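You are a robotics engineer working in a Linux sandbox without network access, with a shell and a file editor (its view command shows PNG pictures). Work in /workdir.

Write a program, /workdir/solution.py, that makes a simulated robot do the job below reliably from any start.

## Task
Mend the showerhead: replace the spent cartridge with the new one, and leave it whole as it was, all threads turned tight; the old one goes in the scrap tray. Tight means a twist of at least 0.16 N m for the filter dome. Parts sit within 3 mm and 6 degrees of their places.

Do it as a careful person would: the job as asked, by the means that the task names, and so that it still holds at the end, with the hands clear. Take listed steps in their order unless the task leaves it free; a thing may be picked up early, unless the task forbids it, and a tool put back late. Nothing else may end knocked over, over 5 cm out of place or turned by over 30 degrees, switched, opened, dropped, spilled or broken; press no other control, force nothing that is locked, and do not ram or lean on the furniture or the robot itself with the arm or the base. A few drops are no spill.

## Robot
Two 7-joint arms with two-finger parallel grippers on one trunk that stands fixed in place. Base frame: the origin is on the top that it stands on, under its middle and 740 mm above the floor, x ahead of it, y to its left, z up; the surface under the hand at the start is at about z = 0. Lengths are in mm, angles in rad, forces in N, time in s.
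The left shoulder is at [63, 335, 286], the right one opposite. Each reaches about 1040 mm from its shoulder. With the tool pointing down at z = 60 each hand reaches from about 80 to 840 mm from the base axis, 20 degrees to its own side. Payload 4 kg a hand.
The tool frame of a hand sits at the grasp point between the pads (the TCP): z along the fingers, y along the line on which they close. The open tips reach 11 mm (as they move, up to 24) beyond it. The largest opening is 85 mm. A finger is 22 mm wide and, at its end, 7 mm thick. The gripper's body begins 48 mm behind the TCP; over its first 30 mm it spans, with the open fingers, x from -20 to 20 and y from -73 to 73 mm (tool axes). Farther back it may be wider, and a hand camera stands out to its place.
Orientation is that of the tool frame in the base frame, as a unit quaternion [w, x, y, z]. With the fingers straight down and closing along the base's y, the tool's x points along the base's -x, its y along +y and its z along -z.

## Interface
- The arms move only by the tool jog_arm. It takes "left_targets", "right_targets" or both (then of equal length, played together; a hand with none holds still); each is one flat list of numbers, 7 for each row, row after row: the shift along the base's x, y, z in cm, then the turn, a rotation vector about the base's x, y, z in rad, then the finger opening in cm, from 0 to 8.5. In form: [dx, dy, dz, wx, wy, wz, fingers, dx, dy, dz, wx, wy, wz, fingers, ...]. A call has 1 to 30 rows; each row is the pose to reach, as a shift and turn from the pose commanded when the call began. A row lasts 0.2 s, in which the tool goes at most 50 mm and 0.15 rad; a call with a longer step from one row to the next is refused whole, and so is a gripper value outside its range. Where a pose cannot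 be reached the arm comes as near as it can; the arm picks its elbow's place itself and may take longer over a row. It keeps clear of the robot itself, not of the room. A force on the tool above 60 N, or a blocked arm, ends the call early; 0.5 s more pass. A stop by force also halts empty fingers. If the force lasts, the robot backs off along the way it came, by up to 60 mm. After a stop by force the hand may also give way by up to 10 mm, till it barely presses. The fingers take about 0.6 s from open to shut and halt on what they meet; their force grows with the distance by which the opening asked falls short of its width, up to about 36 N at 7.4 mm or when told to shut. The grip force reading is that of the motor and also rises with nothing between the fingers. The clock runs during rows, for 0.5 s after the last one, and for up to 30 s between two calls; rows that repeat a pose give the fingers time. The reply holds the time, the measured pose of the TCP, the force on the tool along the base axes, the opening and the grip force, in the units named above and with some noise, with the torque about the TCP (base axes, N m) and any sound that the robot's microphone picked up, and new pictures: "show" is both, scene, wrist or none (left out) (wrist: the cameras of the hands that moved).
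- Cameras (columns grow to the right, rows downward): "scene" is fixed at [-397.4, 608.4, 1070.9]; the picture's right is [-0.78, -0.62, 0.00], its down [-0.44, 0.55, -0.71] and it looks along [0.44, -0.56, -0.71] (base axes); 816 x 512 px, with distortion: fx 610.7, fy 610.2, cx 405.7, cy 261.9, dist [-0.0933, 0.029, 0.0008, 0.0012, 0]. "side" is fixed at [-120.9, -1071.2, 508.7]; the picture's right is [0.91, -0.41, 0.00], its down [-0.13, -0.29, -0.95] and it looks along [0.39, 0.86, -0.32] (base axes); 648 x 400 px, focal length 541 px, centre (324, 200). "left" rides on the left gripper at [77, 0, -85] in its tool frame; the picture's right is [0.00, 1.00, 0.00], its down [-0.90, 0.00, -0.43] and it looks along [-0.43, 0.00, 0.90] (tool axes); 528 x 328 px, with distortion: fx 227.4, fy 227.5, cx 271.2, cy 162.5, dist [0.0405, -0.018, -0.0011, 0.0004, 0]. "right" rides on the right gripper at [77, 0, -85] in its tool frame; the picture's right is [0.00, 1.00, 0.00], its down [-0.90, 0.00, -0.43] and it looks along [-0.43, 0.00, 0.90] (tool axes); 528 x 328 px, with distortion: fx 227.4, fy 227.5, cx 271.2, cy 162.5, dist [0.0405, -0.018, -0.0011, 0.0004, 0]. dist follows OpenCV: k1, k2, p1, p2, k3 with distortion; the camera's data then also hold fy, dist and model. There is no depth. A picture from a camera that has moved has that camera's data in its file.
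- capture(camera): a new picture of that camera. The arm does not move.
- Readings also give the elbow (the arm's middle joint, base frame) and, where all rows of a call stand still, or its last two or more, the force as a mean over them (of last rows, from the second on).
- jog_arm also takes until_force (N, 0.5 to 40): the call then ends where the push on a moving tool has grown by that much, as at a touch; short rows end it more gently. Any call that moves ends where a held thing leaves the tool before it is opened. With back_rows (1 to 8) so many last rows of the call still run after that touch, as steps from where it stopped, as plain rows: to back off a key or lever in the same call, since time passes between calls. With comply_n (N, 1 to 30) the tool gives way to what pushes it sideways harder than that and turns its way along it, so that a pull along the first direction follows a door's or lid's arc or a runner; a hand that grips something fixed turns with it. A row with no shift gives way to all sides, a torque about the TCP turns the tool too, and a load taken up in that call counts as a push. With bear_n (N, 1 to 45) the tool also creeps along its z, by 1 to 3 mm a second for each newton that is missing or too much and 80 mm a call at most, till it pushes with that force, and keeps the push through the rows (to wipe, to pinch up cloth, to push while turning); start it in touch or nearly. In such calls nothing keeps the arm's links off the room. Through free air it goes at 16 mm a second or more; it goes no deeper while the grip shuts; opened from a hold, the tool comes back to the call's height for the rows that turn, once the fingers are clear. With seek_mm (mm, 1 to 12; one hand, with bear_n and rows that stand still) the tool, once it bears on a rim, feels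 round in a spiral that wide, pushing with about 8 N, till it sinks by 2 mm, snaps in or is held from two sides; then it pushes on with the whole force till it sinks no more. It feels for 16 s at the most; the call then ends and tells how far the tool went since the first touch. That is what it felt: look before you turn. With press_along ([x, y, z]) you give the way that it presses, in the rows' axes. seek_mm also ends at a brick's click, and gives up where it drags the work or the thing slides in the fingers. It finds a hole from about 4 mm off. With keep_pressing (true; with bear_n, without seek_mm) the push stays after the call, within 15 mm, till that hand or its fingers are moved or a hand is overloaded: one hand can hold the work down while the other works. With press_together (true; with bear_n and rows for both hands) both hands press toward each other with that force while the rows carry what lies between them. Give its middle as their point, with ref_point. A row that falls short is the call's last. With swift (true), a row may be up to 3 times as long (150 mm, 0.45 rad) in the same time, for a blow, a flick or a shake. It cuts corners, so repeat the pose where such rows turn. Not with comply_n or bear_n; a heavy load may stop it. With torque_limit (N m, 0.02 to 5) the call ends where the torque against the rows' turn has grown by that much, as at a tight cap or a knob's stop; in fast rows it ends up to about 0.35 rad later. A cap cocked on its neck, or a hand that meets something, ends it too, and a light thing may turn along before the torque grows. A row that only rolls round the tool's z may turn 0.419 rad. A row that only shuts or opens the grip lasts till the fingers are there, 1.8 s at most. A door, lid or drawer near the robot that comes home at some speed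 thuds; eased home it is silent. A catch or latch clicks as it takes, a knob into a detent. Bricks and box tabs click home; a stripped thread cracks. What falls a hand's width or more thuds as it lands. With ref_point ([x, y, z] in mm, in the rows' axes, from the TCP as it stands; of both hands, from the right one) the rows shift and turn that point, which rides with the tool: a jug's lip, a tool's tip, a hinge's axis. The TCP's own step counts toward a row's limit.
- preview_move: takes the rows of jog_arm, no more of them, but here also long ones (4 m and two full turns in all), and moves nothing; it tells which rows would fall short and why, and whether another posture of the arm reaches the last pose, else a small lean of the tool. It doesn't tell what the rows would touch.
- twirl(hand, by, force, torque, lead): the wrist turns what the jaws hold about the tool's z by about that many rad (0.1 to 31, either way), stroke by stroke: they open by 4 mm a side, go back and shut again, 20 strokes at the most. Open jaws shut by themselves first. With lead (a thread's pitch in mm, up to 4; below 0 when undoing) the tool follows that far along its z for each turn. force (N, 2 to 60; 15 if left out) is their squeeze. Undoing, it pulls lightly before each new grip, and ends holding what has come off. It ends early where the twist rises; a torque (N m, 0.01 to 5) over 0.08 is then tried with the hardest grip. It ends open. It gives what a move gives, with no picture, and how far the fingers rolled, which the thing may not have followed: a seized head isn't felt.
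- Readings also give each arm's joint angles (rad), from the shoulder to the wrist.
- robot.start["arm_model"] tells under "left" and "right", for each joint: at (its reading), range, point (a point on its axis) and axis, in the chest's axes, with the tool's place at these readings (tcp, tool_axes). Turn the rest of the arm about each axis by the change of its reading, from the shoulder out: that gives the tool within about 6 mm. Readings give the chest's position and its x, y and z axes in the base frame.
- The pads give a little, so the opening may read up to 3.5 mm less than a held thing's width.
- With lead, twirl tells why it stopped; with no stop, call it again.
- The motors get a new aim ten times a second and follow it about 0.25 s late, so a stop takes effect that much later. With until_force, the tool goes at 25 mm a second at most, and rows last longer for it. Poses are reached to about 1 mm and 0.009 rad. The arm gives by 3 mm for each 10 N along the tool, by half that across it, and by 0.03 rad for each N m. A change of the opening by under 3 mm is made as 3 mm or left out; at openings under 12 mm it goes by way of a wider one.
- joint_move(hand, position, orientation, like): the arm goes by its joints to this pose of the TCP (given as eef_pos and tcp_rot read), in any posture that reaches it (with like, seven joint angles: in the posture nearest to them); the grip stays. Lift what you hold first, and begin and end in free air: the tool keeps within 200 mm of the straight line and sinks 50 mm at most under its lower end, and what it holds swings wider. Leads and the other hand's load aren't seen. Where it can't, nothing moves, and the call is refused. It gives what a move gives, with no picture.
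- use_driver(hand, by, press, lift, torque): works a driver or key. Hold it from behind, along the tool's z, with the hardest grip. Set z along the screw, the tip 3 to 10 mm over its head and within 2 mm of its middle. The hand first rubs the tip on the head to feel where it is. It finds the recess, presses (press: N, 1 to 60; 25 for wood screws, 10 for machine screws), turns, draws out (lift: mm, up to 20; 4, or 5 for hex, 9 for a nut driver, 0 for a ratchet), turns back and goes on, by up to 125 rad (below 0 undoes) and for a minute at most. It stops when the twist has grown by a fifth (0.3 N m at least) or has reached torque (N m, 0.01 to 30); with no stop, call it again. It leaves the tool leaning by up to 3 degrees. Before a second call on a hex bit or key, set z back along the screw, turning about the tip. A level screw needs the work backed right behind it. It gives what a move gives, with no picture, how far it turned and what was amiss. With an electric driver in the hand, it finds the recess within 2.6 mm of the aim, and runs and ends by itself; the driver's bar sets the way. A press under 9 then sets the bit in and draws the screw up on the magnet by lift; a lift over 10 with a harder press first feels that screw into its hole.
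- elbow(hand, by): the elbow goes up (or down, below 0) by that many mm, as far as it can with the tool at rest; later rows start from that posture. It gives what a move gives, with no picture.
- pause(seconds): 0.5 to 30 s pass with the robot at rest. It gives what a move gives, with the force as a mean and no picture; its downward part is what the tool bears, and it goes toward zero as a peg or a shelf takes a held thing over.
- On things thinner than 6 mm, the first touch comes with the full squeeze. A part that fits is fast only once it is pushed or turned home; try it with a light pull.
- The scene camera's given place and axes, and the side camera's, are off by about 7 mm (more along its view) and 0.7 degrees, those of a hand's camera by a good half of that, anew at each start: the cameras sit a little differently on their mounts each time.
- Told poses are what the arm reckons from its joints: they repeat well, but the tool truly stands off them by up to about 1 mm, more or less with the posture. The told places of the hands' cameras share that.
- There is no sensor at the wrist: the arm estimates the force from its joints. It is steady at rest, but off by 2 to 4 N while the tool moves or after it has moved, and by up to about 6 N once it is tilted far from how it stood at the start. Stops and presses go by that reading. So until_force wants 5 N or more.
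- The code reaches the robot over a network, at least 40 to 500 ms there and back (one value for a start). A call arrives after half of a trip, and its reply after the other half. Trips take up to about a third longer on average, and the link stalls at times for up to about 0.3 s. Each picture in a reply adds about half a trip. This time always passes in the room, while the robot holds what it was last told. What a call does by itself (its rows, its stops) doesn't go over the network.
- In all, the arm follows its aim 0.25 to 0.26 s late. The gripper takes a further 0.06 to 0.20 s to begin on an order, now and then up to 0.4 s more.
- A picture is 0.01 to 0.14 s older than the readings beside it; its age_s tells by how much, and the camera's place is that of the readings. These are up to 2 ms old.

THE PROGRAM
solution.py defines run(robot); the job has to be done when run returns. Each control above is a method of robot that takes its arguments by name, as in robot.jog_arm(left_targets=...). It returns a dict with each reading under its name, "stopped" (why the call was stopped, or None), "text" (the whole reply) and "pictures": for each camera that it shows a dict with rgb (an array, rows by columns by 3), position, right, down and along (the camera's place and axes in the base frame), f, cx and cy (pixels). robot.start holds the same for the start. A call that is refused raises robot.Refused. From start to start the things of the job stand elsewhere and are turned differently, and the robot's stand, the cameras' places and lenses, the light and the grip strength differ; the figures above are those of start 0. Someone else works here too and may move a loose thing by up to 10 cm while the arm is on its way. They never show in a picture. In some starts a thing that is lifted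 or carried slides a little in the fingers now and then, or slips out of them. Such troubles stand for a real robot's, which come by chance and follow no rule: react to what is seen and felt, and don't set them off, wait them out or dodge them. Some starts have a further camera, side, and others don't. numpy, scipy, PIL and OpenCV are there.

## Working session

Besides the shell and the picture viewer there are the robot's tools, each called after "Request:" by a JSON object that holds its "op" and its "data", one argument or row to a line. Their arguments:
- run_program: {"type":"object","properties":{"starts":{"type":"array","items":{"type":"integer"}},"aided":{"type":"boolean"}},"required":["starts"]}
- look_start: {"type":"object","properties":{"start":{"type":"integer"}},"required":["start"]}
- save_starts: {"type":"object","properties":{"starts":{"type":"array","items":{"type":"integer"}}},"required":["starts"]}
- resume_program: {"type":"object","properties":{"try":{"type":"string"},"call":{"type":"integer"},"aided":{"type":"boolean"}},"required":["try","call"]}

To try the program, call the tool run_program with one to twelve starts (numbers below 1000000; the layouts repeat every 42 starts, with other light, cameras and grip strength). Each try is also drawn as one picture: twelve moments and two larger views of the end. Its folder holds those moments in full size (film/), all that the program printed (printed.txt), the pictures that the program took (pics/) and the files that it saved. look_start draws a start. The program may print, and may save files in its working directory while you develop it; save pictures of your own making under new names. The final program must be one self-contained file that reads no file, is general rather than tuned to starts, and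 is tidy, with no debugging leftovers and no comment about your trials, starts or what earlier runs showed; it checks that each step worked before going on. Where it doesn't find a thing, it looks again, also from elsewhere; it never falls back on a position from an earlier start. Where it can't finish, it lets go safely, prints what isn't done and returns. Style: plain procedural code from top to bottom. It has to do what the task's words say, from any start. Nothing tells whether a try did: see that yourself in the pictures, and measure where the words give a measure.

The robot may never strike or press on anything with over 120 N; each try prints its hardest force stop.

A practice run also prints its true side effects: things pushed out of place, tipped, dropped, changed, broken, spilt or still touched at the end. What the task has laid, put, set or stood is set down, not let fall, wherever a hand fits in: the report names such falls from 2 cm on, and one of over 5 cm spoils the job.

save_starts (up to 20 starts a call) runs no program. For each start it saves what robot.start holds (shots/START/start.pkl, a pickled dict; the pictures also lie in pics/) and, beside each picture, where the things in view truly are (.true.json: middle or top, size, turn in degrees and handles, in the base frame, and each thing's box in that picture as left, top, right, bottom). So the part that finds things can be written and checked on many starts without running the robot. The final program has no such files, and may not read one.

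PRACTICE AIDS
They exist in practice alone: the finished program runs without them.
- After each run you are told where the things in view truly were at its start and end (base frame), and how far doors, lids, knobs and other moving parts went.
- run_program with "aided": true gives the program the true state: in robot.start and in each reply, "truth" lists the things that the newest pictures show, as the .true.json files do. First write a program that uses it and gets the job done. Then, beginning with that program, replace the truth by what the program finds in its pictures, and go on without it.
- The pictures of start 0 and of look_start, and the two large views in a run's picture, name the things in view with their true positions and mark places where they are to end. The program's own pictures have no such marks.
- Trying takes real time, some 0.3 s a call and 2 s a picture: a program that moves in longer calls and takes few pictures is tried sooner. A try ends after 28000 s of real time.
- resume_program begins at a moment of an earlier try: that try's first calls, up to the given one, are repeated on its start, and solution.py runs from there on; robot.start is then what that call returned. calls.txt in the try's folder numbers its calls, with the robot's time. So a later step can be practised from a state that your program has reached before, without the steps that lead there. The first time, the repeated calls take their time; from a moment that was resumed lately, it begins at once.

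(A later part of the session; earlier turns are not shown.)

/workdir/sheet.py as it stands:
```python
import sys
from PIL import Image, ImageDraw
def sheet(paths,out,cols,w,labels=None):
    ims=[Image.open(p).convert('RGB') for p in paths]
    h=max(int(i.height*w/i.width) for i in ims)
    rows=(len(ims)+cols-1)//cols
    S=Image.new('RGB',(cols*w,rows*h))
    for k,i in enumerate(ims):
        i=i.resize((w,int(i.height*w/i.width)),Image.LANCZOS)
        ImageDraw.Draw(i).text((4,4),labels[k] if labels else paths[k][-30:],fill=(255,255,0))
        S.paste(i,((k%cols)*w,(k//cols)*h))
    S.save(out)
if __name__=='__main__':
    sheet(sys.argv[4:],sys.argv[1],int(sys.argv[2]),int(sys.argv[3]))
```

View /workdir/v/s1.png

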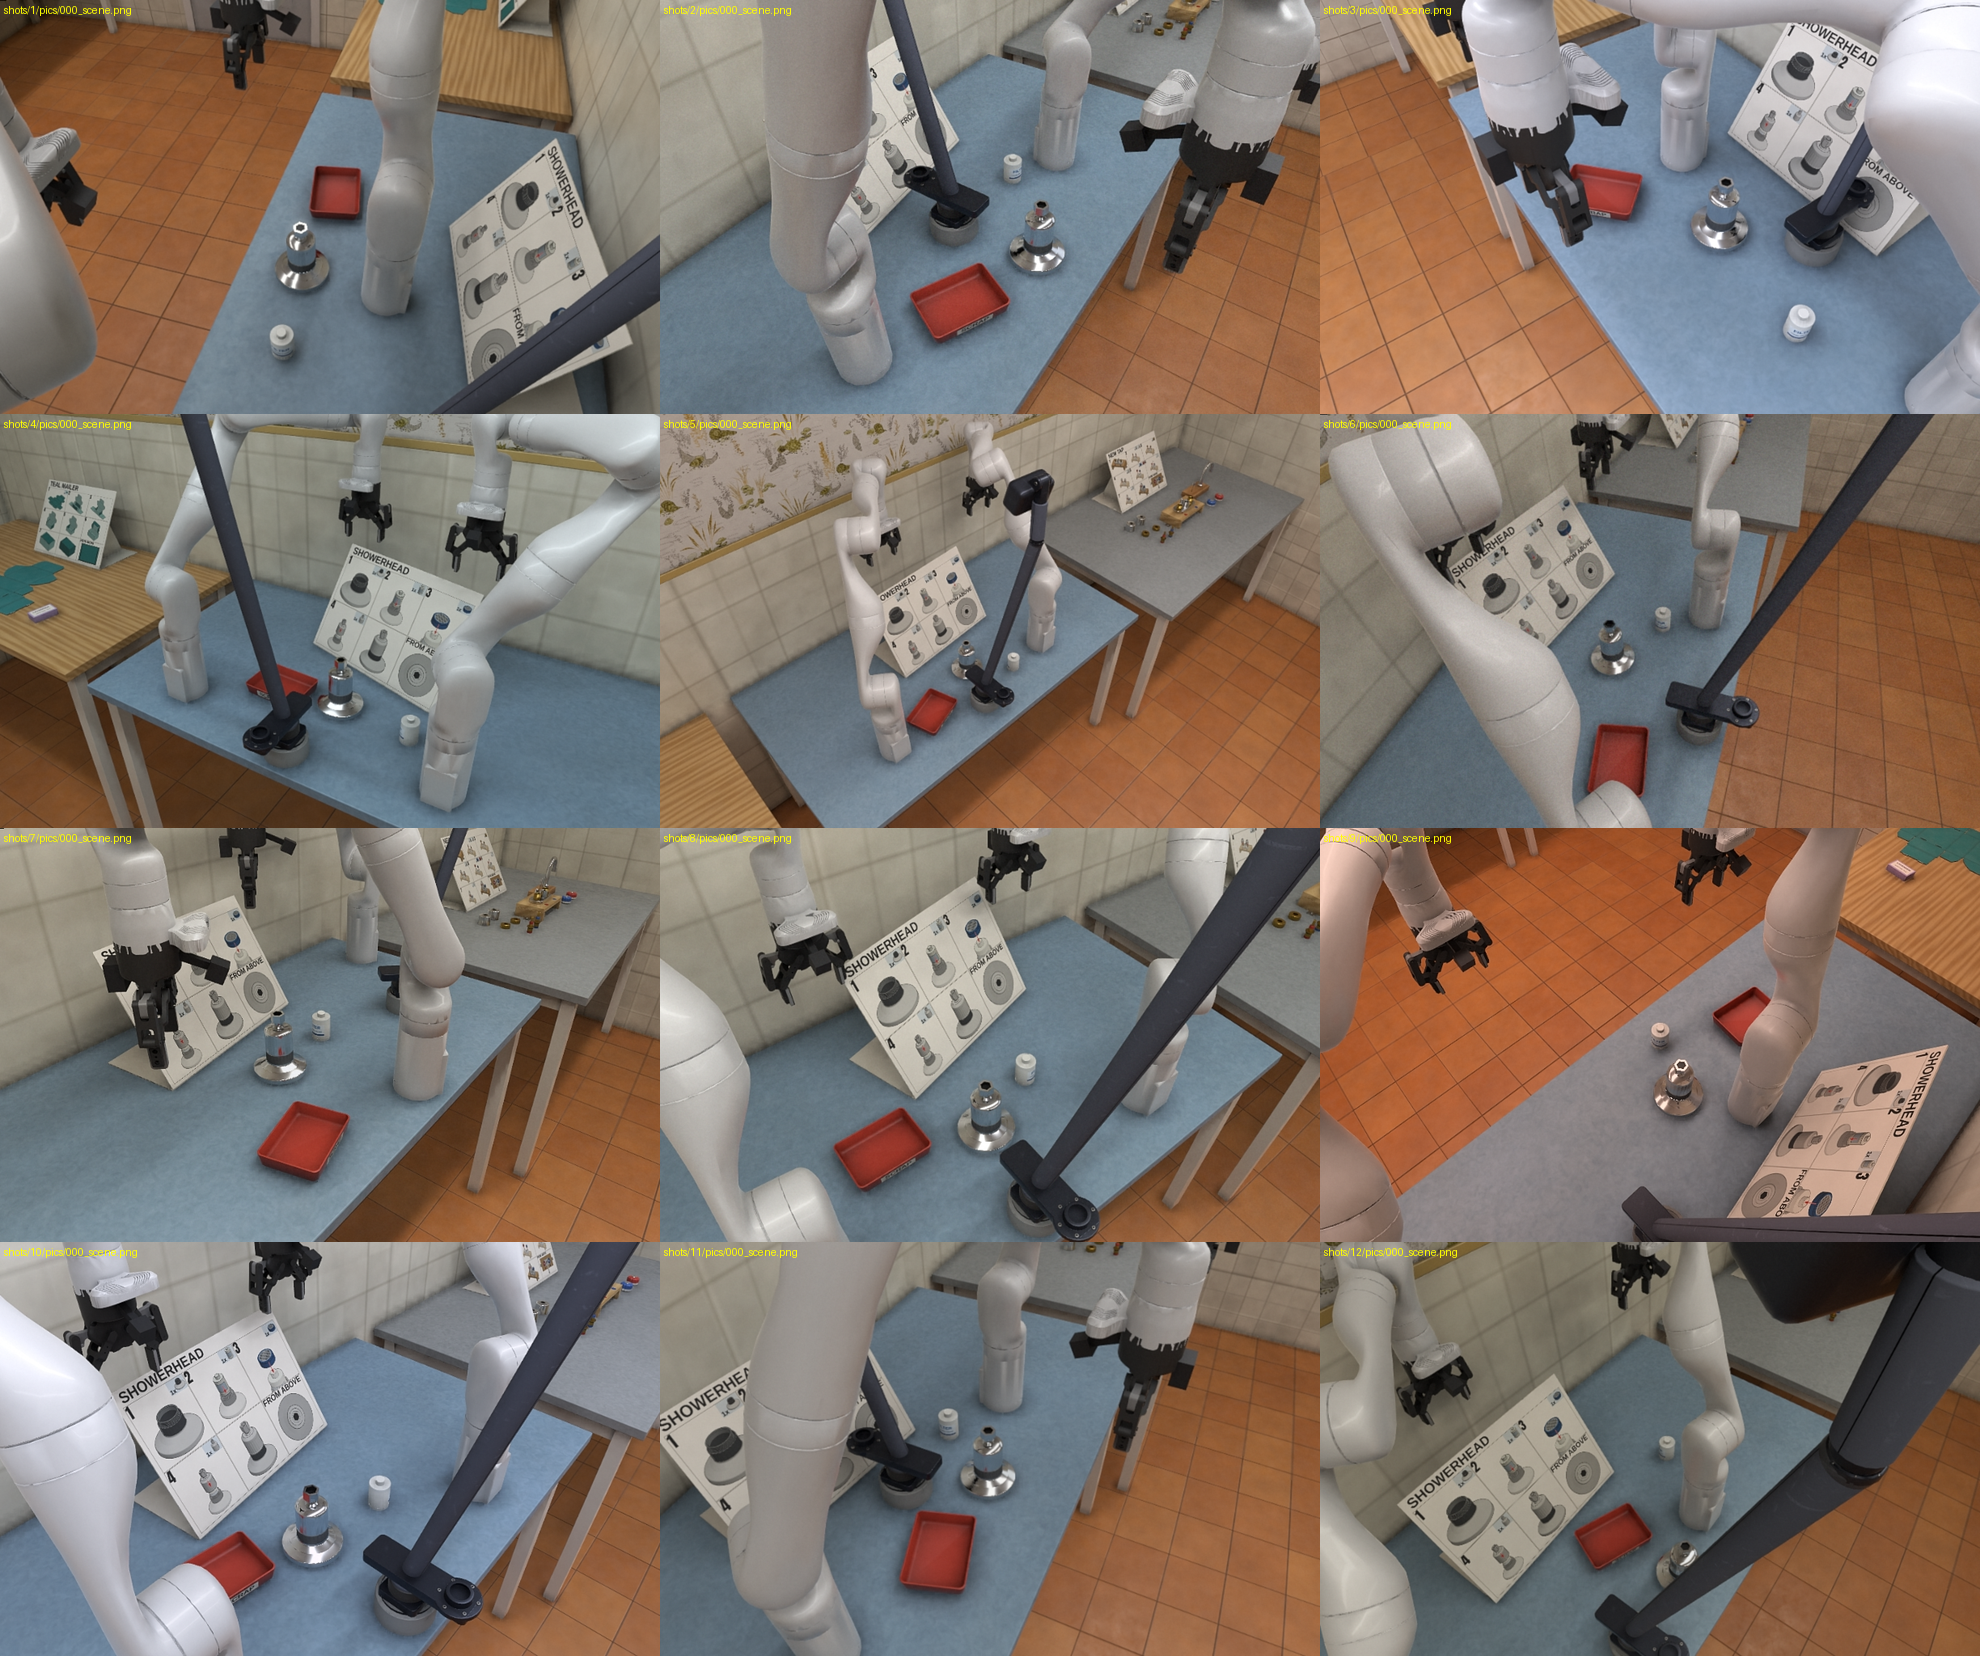

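View /workdir/v/s2.png

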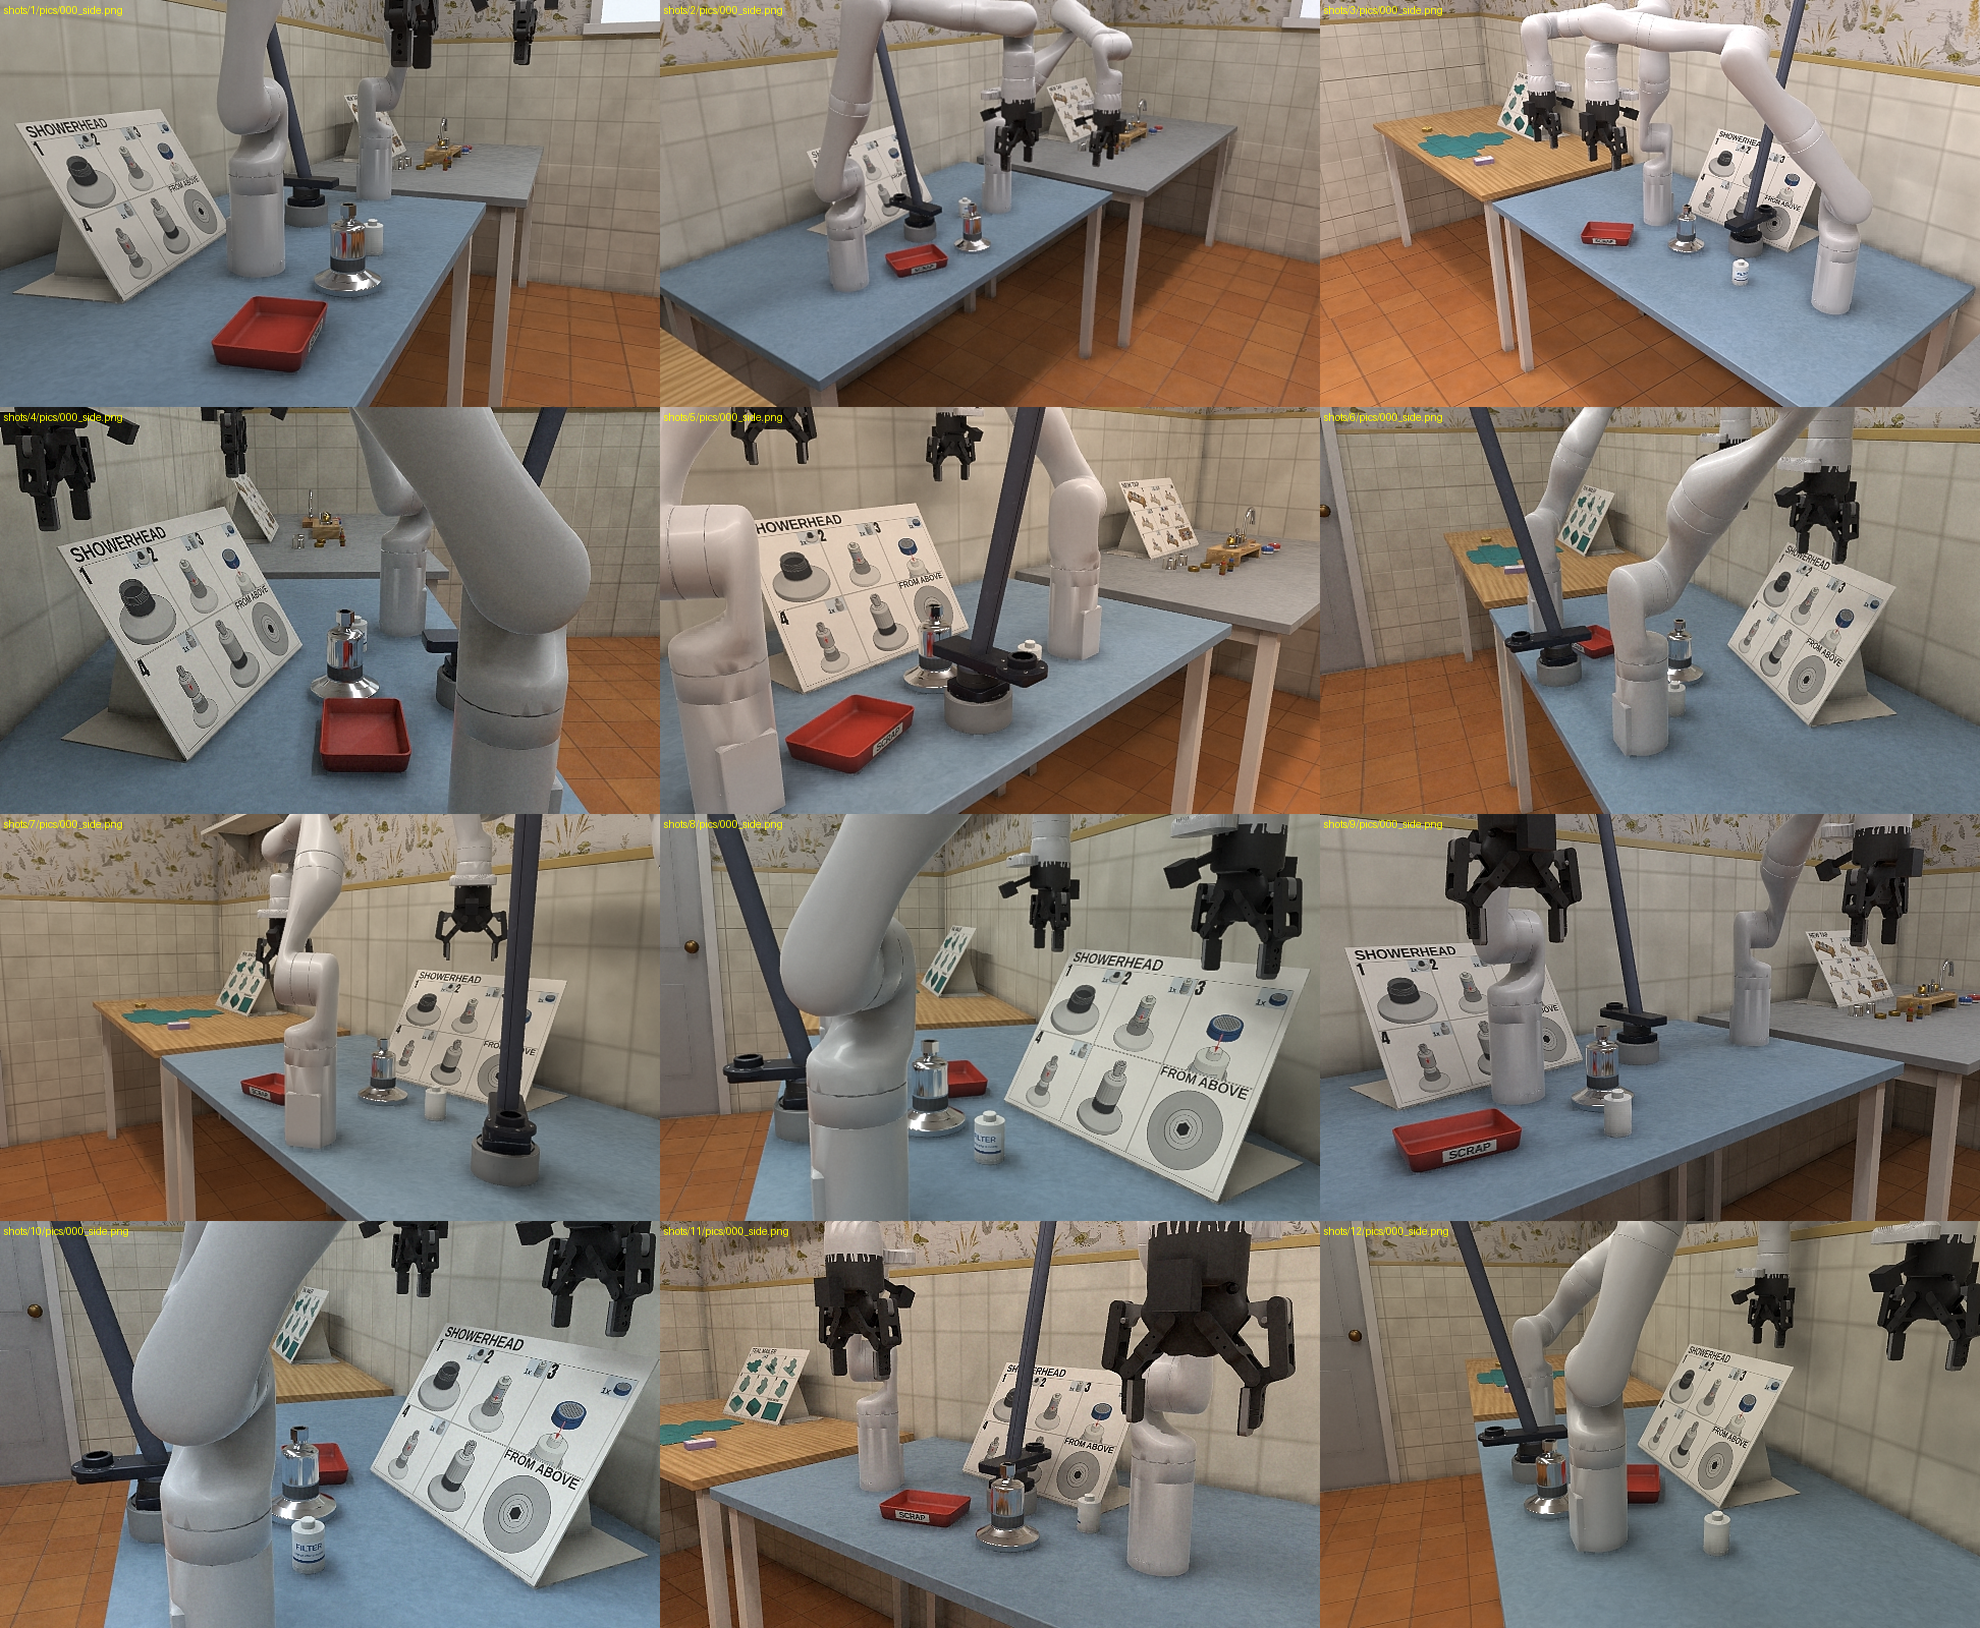

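```bash
cd /workdir; python3 -c "
from PIL import Image
a=Image.open('shots/8/pics/000_side.png').crop((220,110,648,400)).resize((1712,1160),Image.LANCZOS); a.save('v/l.png')
"; python3 sheet.py v/s3.png 4 500 $(for i in 0 4 5 8 10 15 16 17 20 21 22 24; do echo shots/$i/pics/000_left.png  ; done)
```

```text
(no output)
```

View /workdir/v/l.png

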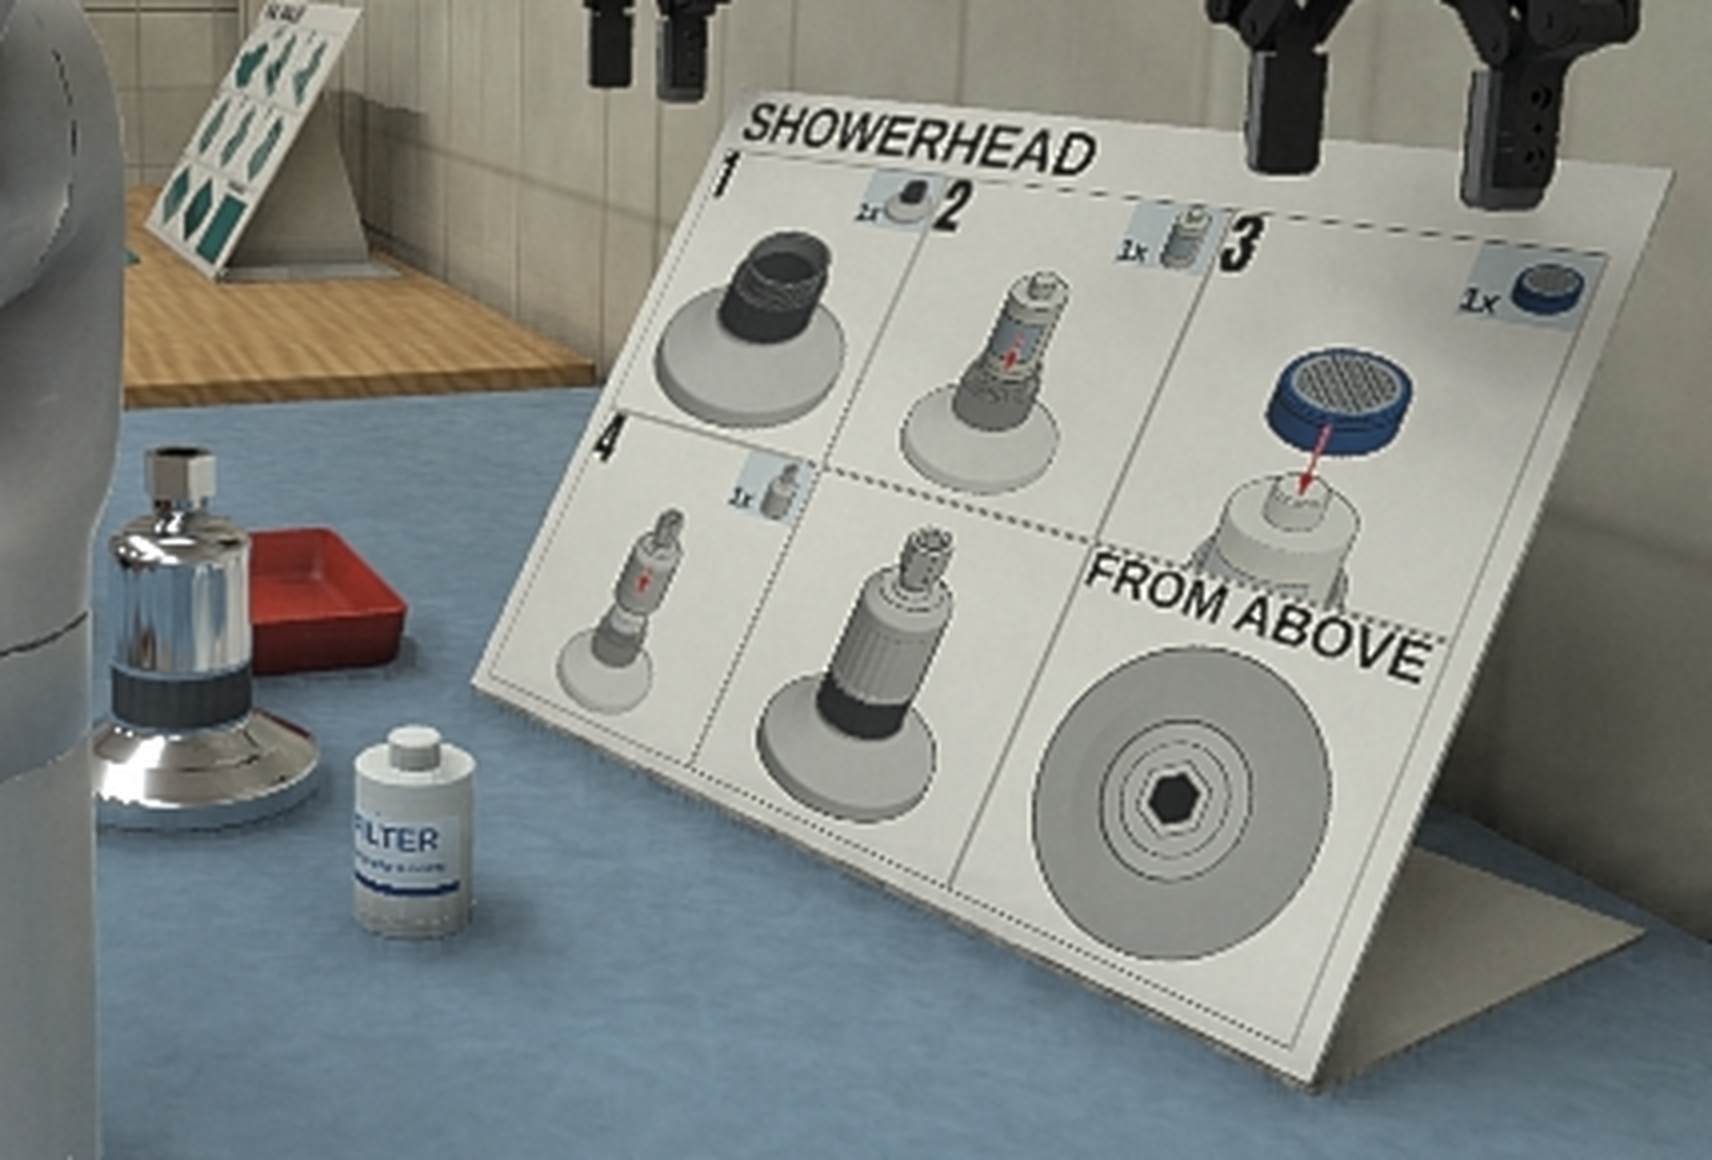

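View /workdir/v/s3.png

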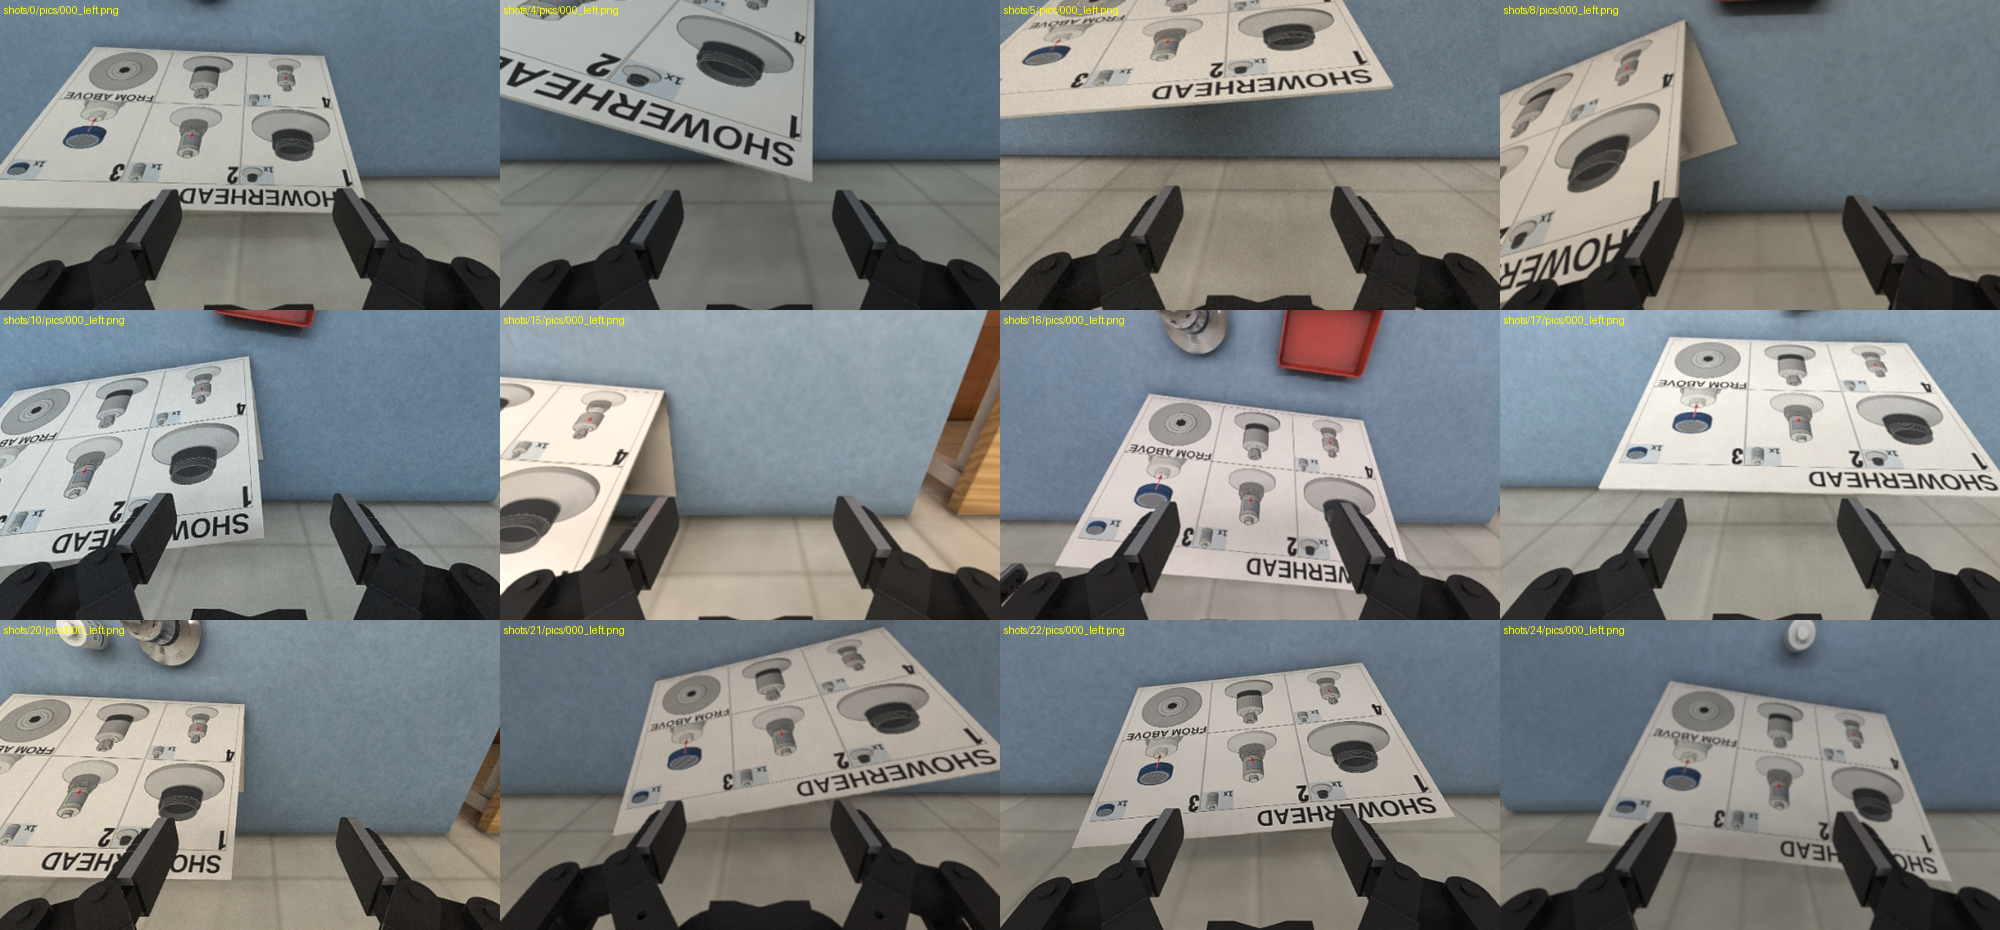

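```bash
cd /workdir; cat > /tmp/a.py <<'E'
import pickle,json,glob,os
import numpy as np
for i in range(42):
    T={}
    for c in ['scene','side','left','right']:
        for x in json.load(open(f'shots/{i}/pics/000_{c}.true.json'))['things']: T[x['name']]=x
    o=f'{i:2d} '
    for n in ['showerhead body','new cartridge','shower scrap','leaflet']:
        if n not in T: o+=' | none'; continue
        p=np.array(T[n].get('centre',T[n].get('top')))[:2]
        o+=f" | {n[:6]} ({p[0]:4.0f},{p[1]:4.0f}) L{np.hypot(*(p-[60,330])):4.0f} R{np.hypot(*(p-[60,-330])):4.0f}"
    print(o, set(T)-{'showerhead body','new cartridge','shower scrap','leaflet','filter dome','scrap tray'})
for i in [1,2,7,42,84]:
    s=pickle.load(open(f'shots/{i}/start.pkl','rb'))
    print(s['chest position'],s['chest axes'],s['arm_model']['left']['point'][:2],s['arm_model']['right']['point'][:2],s['left_tcp_rot'],s['right_tcp_rot'],s['left_joint angles'],s['right_joint angles'])
    print({k:(v['f'],v['cx'],v['cy'],v['rgb'].shape) for k,v in s['pictures'].items()})
E
python3 /tmp/a.py; python3 -c "import cv2,scipy,numpy;print(cv2.__version__,scipy.__version__,numpy.__version__)"; pip list 2>/dev/null | head -40
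```

```text
 0  | shower ( 250,-138) L 505 R 270 | new ca ( 246,-320) L 676 R 186 | shower (  83, 149) L 182 R 480 | leafle ( 479,-143) L 632 R 459 set()
 1  | shower ( 234,-347) L 699 R 175 | new ca ( 216,-167) L 521 R 226 | shower ( 218,-569) L 913 R 287 | none set()
 2  | shower ( 179,  33) L 320 R 382 | new ca (  12, 208) L 131 R 540 | shower ( 129,-155) L 490 R 188 | none set()
 3  | shower ( 120,-129) L 463 R 210 | new ca ( 152, 112) L 237 R 451 | shower ( 264,-329) L 690 R 204 | none set()
 4  | shower ( 190, -30) L 383 R 327 | new ca ( 161,-217) L 556 R 152 | shower ( 172, 124) L 234 R 468 | leafle ( 420, -61) L 531 R 449 set()
 5  | shower ( 145, -49) L 388 R 294 | new ca (  41,-173) L 503 R 158 | shower (  77, 165) L 166 R 495 | leafle ( 373, -67) L 506 R 409 set()
 6  | shower ( 247,-112) L 480 R 287 | new ca ( 162,-258) L 597 R 125 | shower ( 133, 139) L 204 R 475 | leafle ( 498,-230) L 711 R 449 set()
 7  | shower ( 327, 244) L 281 R 633 | new ca ( 229, 122) L 268 R 483 | shower ( 293, 475) L 274 R 838 | leafle ( 497,  69) L 509 R 592 set()
 8  | shower ( 181, -29) L 379 R 324 | new ca ( 236,-170) L 530 R 238 | shower ( 251, 153) L 260 R 519 | leafle ( 481,-128) L 622 R 467 set()
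 9  | shower ( 185,-236) L 580 R 156 | new ca ( 312,-303) L 681 R 253 | shower ( 210,-506) L 849 R 231 | none set()
10  | shower ( 203,  -1) L 361 R 359 | new ca ( 177,-162) L 506 R 205 | shower ( 261, 158) L 265 R 528 | leafle ( 486, -64) L 580 R 502 set()
11  | shower ( 132,  92) L 249 R 428 | new ca (   1, 175) L 166 R 508 | shower ( 133,-107) L 443 R 235 | none set()
12  | shower (   8,-178) L 511 R 161 | new ca ( 225,-433) L 781 R 195 | shower ( 179,-153) L 497 R 213 | leafle ( 388, -90) L 533 R 406 set()
13  | shower ( 221, 301) L 164 R 651 | new ca (  21, 115) L 219 R 447 | shower ( 185, 565) L 266 R 904 | leafle ( 464, 234) L 415 R 694 set()
14  | shower ( 294, 304) L 235 R 676 | new ca (  99, 224) L 113 R 555 | shower ( 425, 534) L 418 R 938 | leafle ( 533, 180) L 496 R 696 set()
15  | shower ( 231,  40) L 337 R 408 | new ca (  57, -84) L 414 R 246 | shower ( 217, 227) L 188 R 579 | leafle ( 496,  18) L 536 R 558 set()
16  | shower ( 222,  -8) L 375 R 360 | new ca ( 124,-254) L 587 R  99 | shower ( 250, 210) L 225 R 572 | leafle ( 465,  87) L 472 R 581 set()
17  | shower ( 103,-148) L 480 R 187 | new ca ( 248,-148) L 514 R 262 | shower ( 231,  33) L 343 R 401 | leafle ( 446, -16) L 518 R 498 set()
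18  | shower ( 144, -50) L 389 R 292 | new ca ( 100,-229) L 560 R 109 | none | leafle ( 452, -20) L 526 R 500 set()
19  | shower ( 195, 330) L 135 R 674 | new ca (  32, 172) L 160 R 503 | shower ( 196,  16) L 342 R 372 | none set()
20  | shower ( 224, -44) L 408 R 330 | new ca ( 235,-164) L 524 R 241 | shower ( 110, 175) L 163 R 507 | leafle ( 430,-135) L 594 R 418 set()
21  | shower ( 220,-243) L 595 R 182 | new ca (  99, -44) L 376 R 289 | shower ( 210, 161) L 226 R 513 | leafle ( 458,   4) L 514 R 520 set()
22  | shower ( 204, -58) L 414 R 308 | new ca ( 209,-267) L 615 R 162 | shower ( 156, 143) L 210 R 483 | leafle ( 492,   7) L 539 R 548 set()
23  | shower (  31, 171) L 162 R 502 | new ca ( 107, -29) L 362 R 305 | shower ( 183, 133) L 232 R 479 | leafle ( 430, 150) L 411 R 606 set()
24  | shower (  97,-172) L 503 R 162 | new ca ( 245,  -1) L 379 R 377 | shower (  74, 183) L 148 R 513 | leafle ( 440, -37) L 528 R 480 set()
25  | shower ( 150, -98) L 437 R 249 | new ca (  54,-232) L 562 R  98 | shower ( 273, 152) L 278 R 527 | leafle ( 385,-227) L 645 R 341 set()
26  | shower ( 160, -47) L 390 R 300 | new ca ( 230,-238) L 593 R 193 | shower ( 253, 222) L 221 R 585 | leafle ( 502,   6) L 548 R 555 set()
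27  | shower ( 260, -78) L 454 R 322 | new ca ( 223,-331) L 681 R 163 | shower ( 144, 154) L 195 R 491 | leafle ( 477, -76) L 582 R 488 set()
28  | shower ( 211,-147) L 500 R 237 | new ca ( 213, -23) L 385 R 343 | shower (  93, 158) L 175 R 489 | leafle ( 451,   8) L 507 R 517 set()
29  | shower ( 243,  49) L 335 R 421 | new ca (  50,-151) L 481 R 179 | shower ( 219, 238) L 184 R 590 | leafle ( 504, -86) L 608 R 507 set()
30  | shower ( 118, 155) L 184 R 488 | new ca ( 174, 314) L 115 R 654 | shower ( 169, -97) L 441 R 257 | none set()
31  | shower ( 129,-185) L 520 R 161 | new ca ( 196,-394) L 737 R 150 | shower ( 189,  70) L 290 R 420 | leafle ( 407,-299) L 718 R 348 set()
32  | shower (  54, 188) L 142 R 518 | new ca ( 249, 327) L 189 R 684 | shower ( 157, -76) L 417 R 272 | none set()
33  | shower ( 221,-170) L 525 R 227 | new ca ( 191,-347) L 690 R 132 | shower ( 149, 127) L 222 R 466 | leafle ( 474,-163) L 644 R 446 set()
34  | shower (  71, 143) L 187 R 473 | new ca ( 170, 282) L 120 R 622 | shower (  90,-169) L 500 R 164 | none set()
35  | shower ( 184,-176) L 521 R 198 | new ca ( 178,-337) L 677 R 118 | shower ( 158,  51) L 296 R 393 | leafle ( 503,-142) L 647 R 481 set()
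36  | shower ( 174,-145) L 488 R 217 | new ca ( 231,   5) L 367 R 376 | shower ( 188, 141) L 228 R 488 | leafle ( 457, -19) L 529 R 504 set()
37  | shower ( 201,-182) L 531 R 204 | new ca ( 210, -52) L 410 R 316 | shower ( 110, 167) L 170 R 500 | leafle ( 399,  -1) L 474 R 472 set()
38  | shower ( 153, -59) L 400 R 287 | new ca ( 135,-249) L 584 R 110 | shower ( 153, 158) L 196 R 497 | leafle ( 448, -22) L 524 R 495 set()
39  | shower ( 289, 190) L 268 R 568 | new ca ( 174, 136) L 225 R 480 | shower ( 372, 458) L 337 R 848 | leafle ( 482,  76) L 493 R 586 set()
40  | shower (  77, 165) L 166 R 495 | new ca ( 243, 168) L 244 R 531 | shower ( 181, -70) L 418 R 287 | none set()
41  | shower (  29,-150) L 481 R 183 | new ca ( 251,-223) L 585 R 219 | shower ( 152,  52) L 293 R 393 | leafle ( 419, -36) L 513 R 464 set()
[-0.1, 0.1, 285.8] [[1.0, 0.0, 0.0], [0.0, 1.0, 0.0], [0.0, 0.0, 1.0]] [[60.0, 330.0, -128.3], [63.8, 333.8, 0.0]] [[60.0, -330.0, -128.3], [59.8, -335.4, 0.0]] [0.0, 0.0, 1.0, 0.0] [0.0, 0.0, 1.0, 0.0] [0.784, 0.6, 0.054, 0.841, -0.031, 1.702, 2.398] [-0.037, 0.106, 0.548, 1.616, -0.058, 1.433, -2.552]
{'scene': (622.2, 405.7, 261.9, (512, 816, 3)), 'right': (227.4, 271.2, 162.5, (328, 528, 3)), 'left': (227.4, 271.2, 162.5, (328, 528, 3)), 'side': (544.6, 324.0, 200.0, (400, 648, 3))}
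[0.1, -0.2, 285.7] [[1.0, -0.0002, 0.0], [0.0002, 1.0, 0.0], [0.0, 0.0, 1.0]] [[60.0, 330.0, -128.3], [56.7, 334.2, 0.0]] [[60.0, -330.0, -128.3], [60.4, -335.4, 0.0]] [0.0, 0.0, 1.0, 0.0] [0.0, 0.001, 1.0, 0.0] [-0.667, 0.581, -1.26, 1.646, 0.567, 1.339, 2.459] [0.082, 0.332, -0.572, 1.379, 0.178, 1.482, 2.496]
{'scene': (603.6, 405.7, 261.9, (512, 816, 3)), 'right': (227.4, 271.2, 162.5, (328, 528, 3)), 'left': (227.4, 271.2, 162.5, (328, 528, 3)), 'side': (549.5, 324.0, 200.0, (400, 648, 3))}
[0.1, -0.0, 285.7] [[1.0, -0.0002, 0.0], [0.0002, 1.0, 0.0], [0.0, 0.0, 1.0]] [[60.0, 330.0, -128.3], [60.0, 335.4, 0.0]] [[60.0, -330.0, -128.3], [64.3, -333.2, 0.0]] [0.0, 0.0, 1.0, 0.0] [0.0, 0.0, 1.0, 0.001] [0.0, 0.452, 0.661, 1.522, -0.286, 1.267, -2.442] [0.937, 0.475, 0.049, 1.201, -0.023, 1.466, 2.251]
{'scene': (624.8, 405.7, 261.9, (512, 816, 3)), 'right': (227.4, 271.2, 162.5, (328, 528, 3)), 'left': (227.4, 271.2, 162.5, (328, 528, 3)), 'side': (549.5, 324.0, 200.0, (400, 648, 3))}
[-0.1, -0.0, 285.8] [[1.0, 0.0, 0.0], [0.0, 1.0, 0.0], [0.0, 0.0, 1.0]] [[60.0, 330.0, -128.3], [63.5, 334.1, 0.0]] [[60.0, -330.0, -128.3], [60.0, -335.4, 0.0]] [-0.002, 0.0, 1.0, 0.001] [0.0, 0.0, 1.0, 0.0] [0.712, 0.538, 0.003, 0.951, -0.002, 1.656, 2.431] [-0.005, 0.417, 0.674, 1.51, -0.265, 1.307, -2.433]
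{'scene': (480.2, 405.7, 261.9, (512, 816, 3)), 'right': (227.4, 271.2, 162.5, (328, 528, 3)), 'left': (227.4, 271.2, 162.5, (328, 528, 3)), 'side': (549.5, 324.0, 200.0, (400, 648, 3))}
[0.0, 0.0, 285.9] [[1.0, 0.0004, 0.0], [-0.0004, 1.0, 0.0], [0.0, 0.0, 1.0]] [[60.0, 330.0, -128.3], [64.2, 333.3, 0.0]] [[60.0, -330.0, -128.3], [60.9, -335.3, 0.0]] [0.0, -0.001, 1.0, 0.0] [-0.001, -0.001, 1.0, 0.0] [0.899, 0.635, 0.286, 0.785, -0.171, 1.737, 2.445] [0.175, 0.407, 0.784, 1.63, -0.298, 1.232, -2.471]
{'scene': (638.5, 405.7, 261.9, (512, 816, 3)), 'right': (227.4, 271.2, 162.5, (328, 528, 3)), 'left': (227.4, 271.2, 162.5, (328, 528, 3)), 'side': (549.5, 324.0, 200.0, (400, 648, 3))}
4.12.0 1.16.1 2.3.5
```

```bash
cd /workdir; cat > devlib.py <<'E'
import numpy as np, cv2, pickle
from scipy.spatial.transform import Rotation as Rot
np.set_printoptions(suppress=True, precision=2, linewidth=200)
S={}
def init(robot):
    S['robot']=robot; S['r']=robot.start; S['open']={h:robot.start[h+'_gripper_width'] for h in('left','right')}
    for h in S['open']: S['open'][h]=min(85,S['open'][h])
def pose(h):
    r=S['r']; q=r[h+'_tcp_rot']
    return np.array(r[h+'_eef_pos'],float), Rot.from_quat([q[1],q[2],q[3],q[0]]).as_matrix()
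def down(yaw):
    return Rot.from_euler('z',yaw).as_matrix()@np.diag([-1.,1,-1])
def rep(h,tag=''):
    r=S['r']; p,R=pose(h)
    print(f"[{r['time_s']:.1f}] {tag} {h} p={p} yaw={np.arctan2(-R[1,0],-R[0,0]):.3f} z={R[:,2]} F={r[h+'_ft_force']} M={r[h+'_moment']} w={r[h+'_gripper_width']} g={r[h+'_grip_force']} q={r[h+'_joint angles']} stop={r['stopped']}")
def extra():
    for l in S['r']['text'].split('\n'):
        if not l.startswith(('left_','right_','time_s','chest')): print('   >>',l)
def call(name,**k):
    r=getattr(S['robot'],name)(**k)
    if 'left_eef_pos' in r: S['r']=r
    return r
def move(h,p=None,R=None,w=None,step=45,rstep=0.14,hold=0,tag='',**k):
    p0,R0=pose(h)
    d=np.zeros(3) if p is None else np.array(p,float)-p0
    rv=np.zeros(3) if R is None else Rot.from_matrix(R@R0.T).as_rotvec()
    return shift(h,d,rv,w,step,rstep,hold,tag,**k)
def shift(h,d=(0,0,0),rv=(0,0,0),w=None,step=45,rstep=0.14,hold=0,tag='',**k):
    d=np.array(d,float); rv=np.array(rv,float)
    if w is not None: S['open'][h]=w
    n=max(1,int(np.ceil(max(np.linalg.norm(d)/step,np.linalg.norm(rv)/rstep))))
    n=min(n,30-hold)
    rows=[]
    for i in list(range(1,n+1))+[n]*hold:
        rows+= list(d*i/n/10)+list(rv*i/n)+[S['open'][h]/10]
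    r=call('jog_arm',**{h+'_targets':[float(x) for x in rows]},**k)
    rep(h,tag); extra()
    return r
def truth(tag=''):
    for t in S['r'].get('truth',[]): print('  T',tag,t)
def snap(cam,name=None):
    r=S['robot'].capture(camera=cam)
    for t in r.get('truth',[]):
        if t['name'] not in('leaflet','scrap tray'): print('  T',{k:v for k,v in t.items() if k!='box'})
    return r
E
cat > mk.sh <<'E'
cat devlib.py $1 > solution.py
E
cat > e1.py <<'E'
def run(robot):
    init(robot)
    h='right'
    B=np.array([203,-1,0.])
    move(h,[400,-233,380])
    move(h,B+[0,0,300],down(0)); snap(h)
    move(h,B+[0,0,200],down(0)); snap(h)
    move(h,B+[0,0,160],down(0)); snap(h)
    move(h,B+[0,0,95],down(0),step=20); snap(h); snap('side')
    move(h,B+[0,0,95],down(0))
    shift(h,w=45,hold=3,tag='grip'); snap(h)
    shift(h,rv=[0,0,0.5],rstep=0.1,hold=2,tag='turn'); snap(h); snap('scene')
    shift(h,w=65,hold=3,tag='open')
    shift(h,rv=[0,0,-0.5],tag='back')
    shift(h,w=45,hold=3,tag='grip')
    shift(h,hold=5,bear_n=20,tag='bear')
    shift(h,rv=[0,0,0.5],rstep=0.05,hold=2,tag='turn',bear_n=20); snap(h); snap('scene')
    shift(h,w=65,hold=3,tag='open')
E
sh mk.sh e1.py
```

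```text
(no output)
```

Request:
{"op": "run_program", "data": {
  "starts": [10],
  "aided": true
}}

```text
start 10: the program ran to its end; ended at 30 s after 24 calls; force stops 0; side effects: shower dome is still touched; picture: runs/004_start10/film.png
truly, at the start (base frame, mm): showerhead body middle [203.0, -1.0, 31.0], turned -88.0 degrees; new cartridge middle [177.0, -162.0, 33.0], turned -9.0 degrees; filter dome middle [203.0, -1.0, 94.0], turned -88.0 degrees; shower scrap top [261.0, 158.0, 4.0], turned -98.0 degrees; leaflet middle [486.0, -64.0, 133.0], turned -82.0 degrees; scrap tray middle [261.0, 158.0, 15.0], turned -98.0 degrees
truly, at the end (base frame, mm): showerhead body middle [203.0, -1.0, 31.0], turned -65.0 degrees; new cartridge middle [177.0, -162.0, 33.0], turned -9.0 degrees; filter dome middle [203.0, -1.0, 94.0], turned -32.0 degrees; shower scrap top [261.0, 158.0, 4.0], turned -98.0 degrees; scrap tray middle [261.0, 158.0, 15.0], turned -98.0 degrees; leaflet middle [486.0, -64.0, 133.0], turned -82.0 degrees
0.05, 0.1, 0.01] w=65.3 g=0.1 q=[0.504, 0.67, -0.955, 2.075, 0.787, 0.808, 1.695] stop=None
   >> right joints allow a turn about the tool's z of: [6.283, -1.745]
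[19.3] back right p=[203.4  -0.4  94.8] yaw=-0.006 z=[ 0. -0. -1.] F=[0.4, -0.8, 0.1] M=[-0.05, 0.09, 0.09] w=65.3 g=0.0 q=[0.574, 0.611, -0.827, 2.075, 0.675, 0.744, 1.302] stop=None
   >> right joints allow a turn about the tool's z of: [5.934, -2.269]
[21.3] grip right p=[203.6  -1.1  95. ] yaw=-0.006 z=[ 0. -0. -1.] F=[0.3, -3.1, 0.4] M=[-0.07, 0.08, 0.08] w=56.0 g=24.2 q=[0.572, 0.611, -0.827, 2.077, 0.675, 0.745, 1.304] stop=None
   >> right joints allow a turn about the tool's z of: [5.934, -2.269]
[23.2] bear right p=[203.9  -1.   88. ] yaw=-0.006 z=[ 0. -0. -1.] F=[-0.3, -5.4, 15.6] M=[-0.21, 0.06, 0.14] w=56.0 g=24.0 q=[0.585, 0.623, -0.81, 2.084, 0.695, 0.726, 1.286] stop=None
   >> right joints allow a turn about the tool's z of: [5.934, -2.269]
[26.4] turn right p=[203.7  -0.4  86.9] yaw=0.493 z=[ 0.01 -0.   -1.  ] F=[0.4, -5.3, 21.1] M=[-0.16, 0.11, -0.01] w=56.0 g=23.7 q=[0.517, 0.682, -0.934, 2.084, 0.808, 0.787, 1.674] stop=None
   >> right joints allow a turn about the tool's z of: [6.283, -1.745]
  T {'name': 'showerhead body', 'centre': [203.0, -1.0, 31.0], 'size': [110.0, 110.0, 62.0], 'yaw': -65.0, 'tilt': 0, 'foot_top_z': [0.0, 62.0]}
  T {'name': 'new cartridge', 'centre': [177.0, -162.0, 33.0], 'size': [41.0, 41.0, 66.0], 'yaw': -9.0, 'tilt': 0, 'foot_top_z': [0.0, 66.0]}
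  T {'name': 'filter dome', 'centre': [203.0, -1.0, 94.0], 'size': [56.0, 56.0, 83.0], 'yaw': -32.0, 'tilt': 0, 'foot_top_z': [52.0, 135.0]}
  T {'name': 'shower scrap', 'top': [261.0, 158.0, 4.0], 'size': [136.0, 96.0], 'yaw': -98.0}
  T {'name': 'showerhead body', 'centre': [203.0, -1.0, 31.0], 'size': [110.0, 110.0, 62.0], 'yaw': -65.0, 'tilt': 0, 'foot_top_z': [0.0, 62.0]}
  T {'name': 'new cartridge', 'centre': [177.0, -162.0, 33.0], 'size': [41.0, 41.0, 66.0], 'yaw': -9.0, 'tilt': 0, 'foot_top_z': [0.0, 66.0]}
  T {'name': 'filter dome', 'centre': [203.0, -1.0, 94.0], 'size': [56.0, 56.0, 83.0], 'yaw': -32.0, 'tilt': 0, 'foot_top_z': [52.0, 135.0]}
  T {'name': 'shower scrap', 'top': [261.0, 158.0, 4.0], 'size': [136.0, 96.0], 'yaw': -98.0}
[29.9] open right p=[203.7  -0.3  87.1] yaw=0.493 z=[ 0.01 -0.   -1.  ] F=[-0.2, -0.1, 0.8] M=[-0.05, -0.05, 0.01] w=65.3 g=0.1 q=[0.517, 0.682, -0.935, 2.082, 0.806, 0.789, 1.676] stop=None
   >> right joints allow a turn about the tool's z of: [6.283, -1.745]
```

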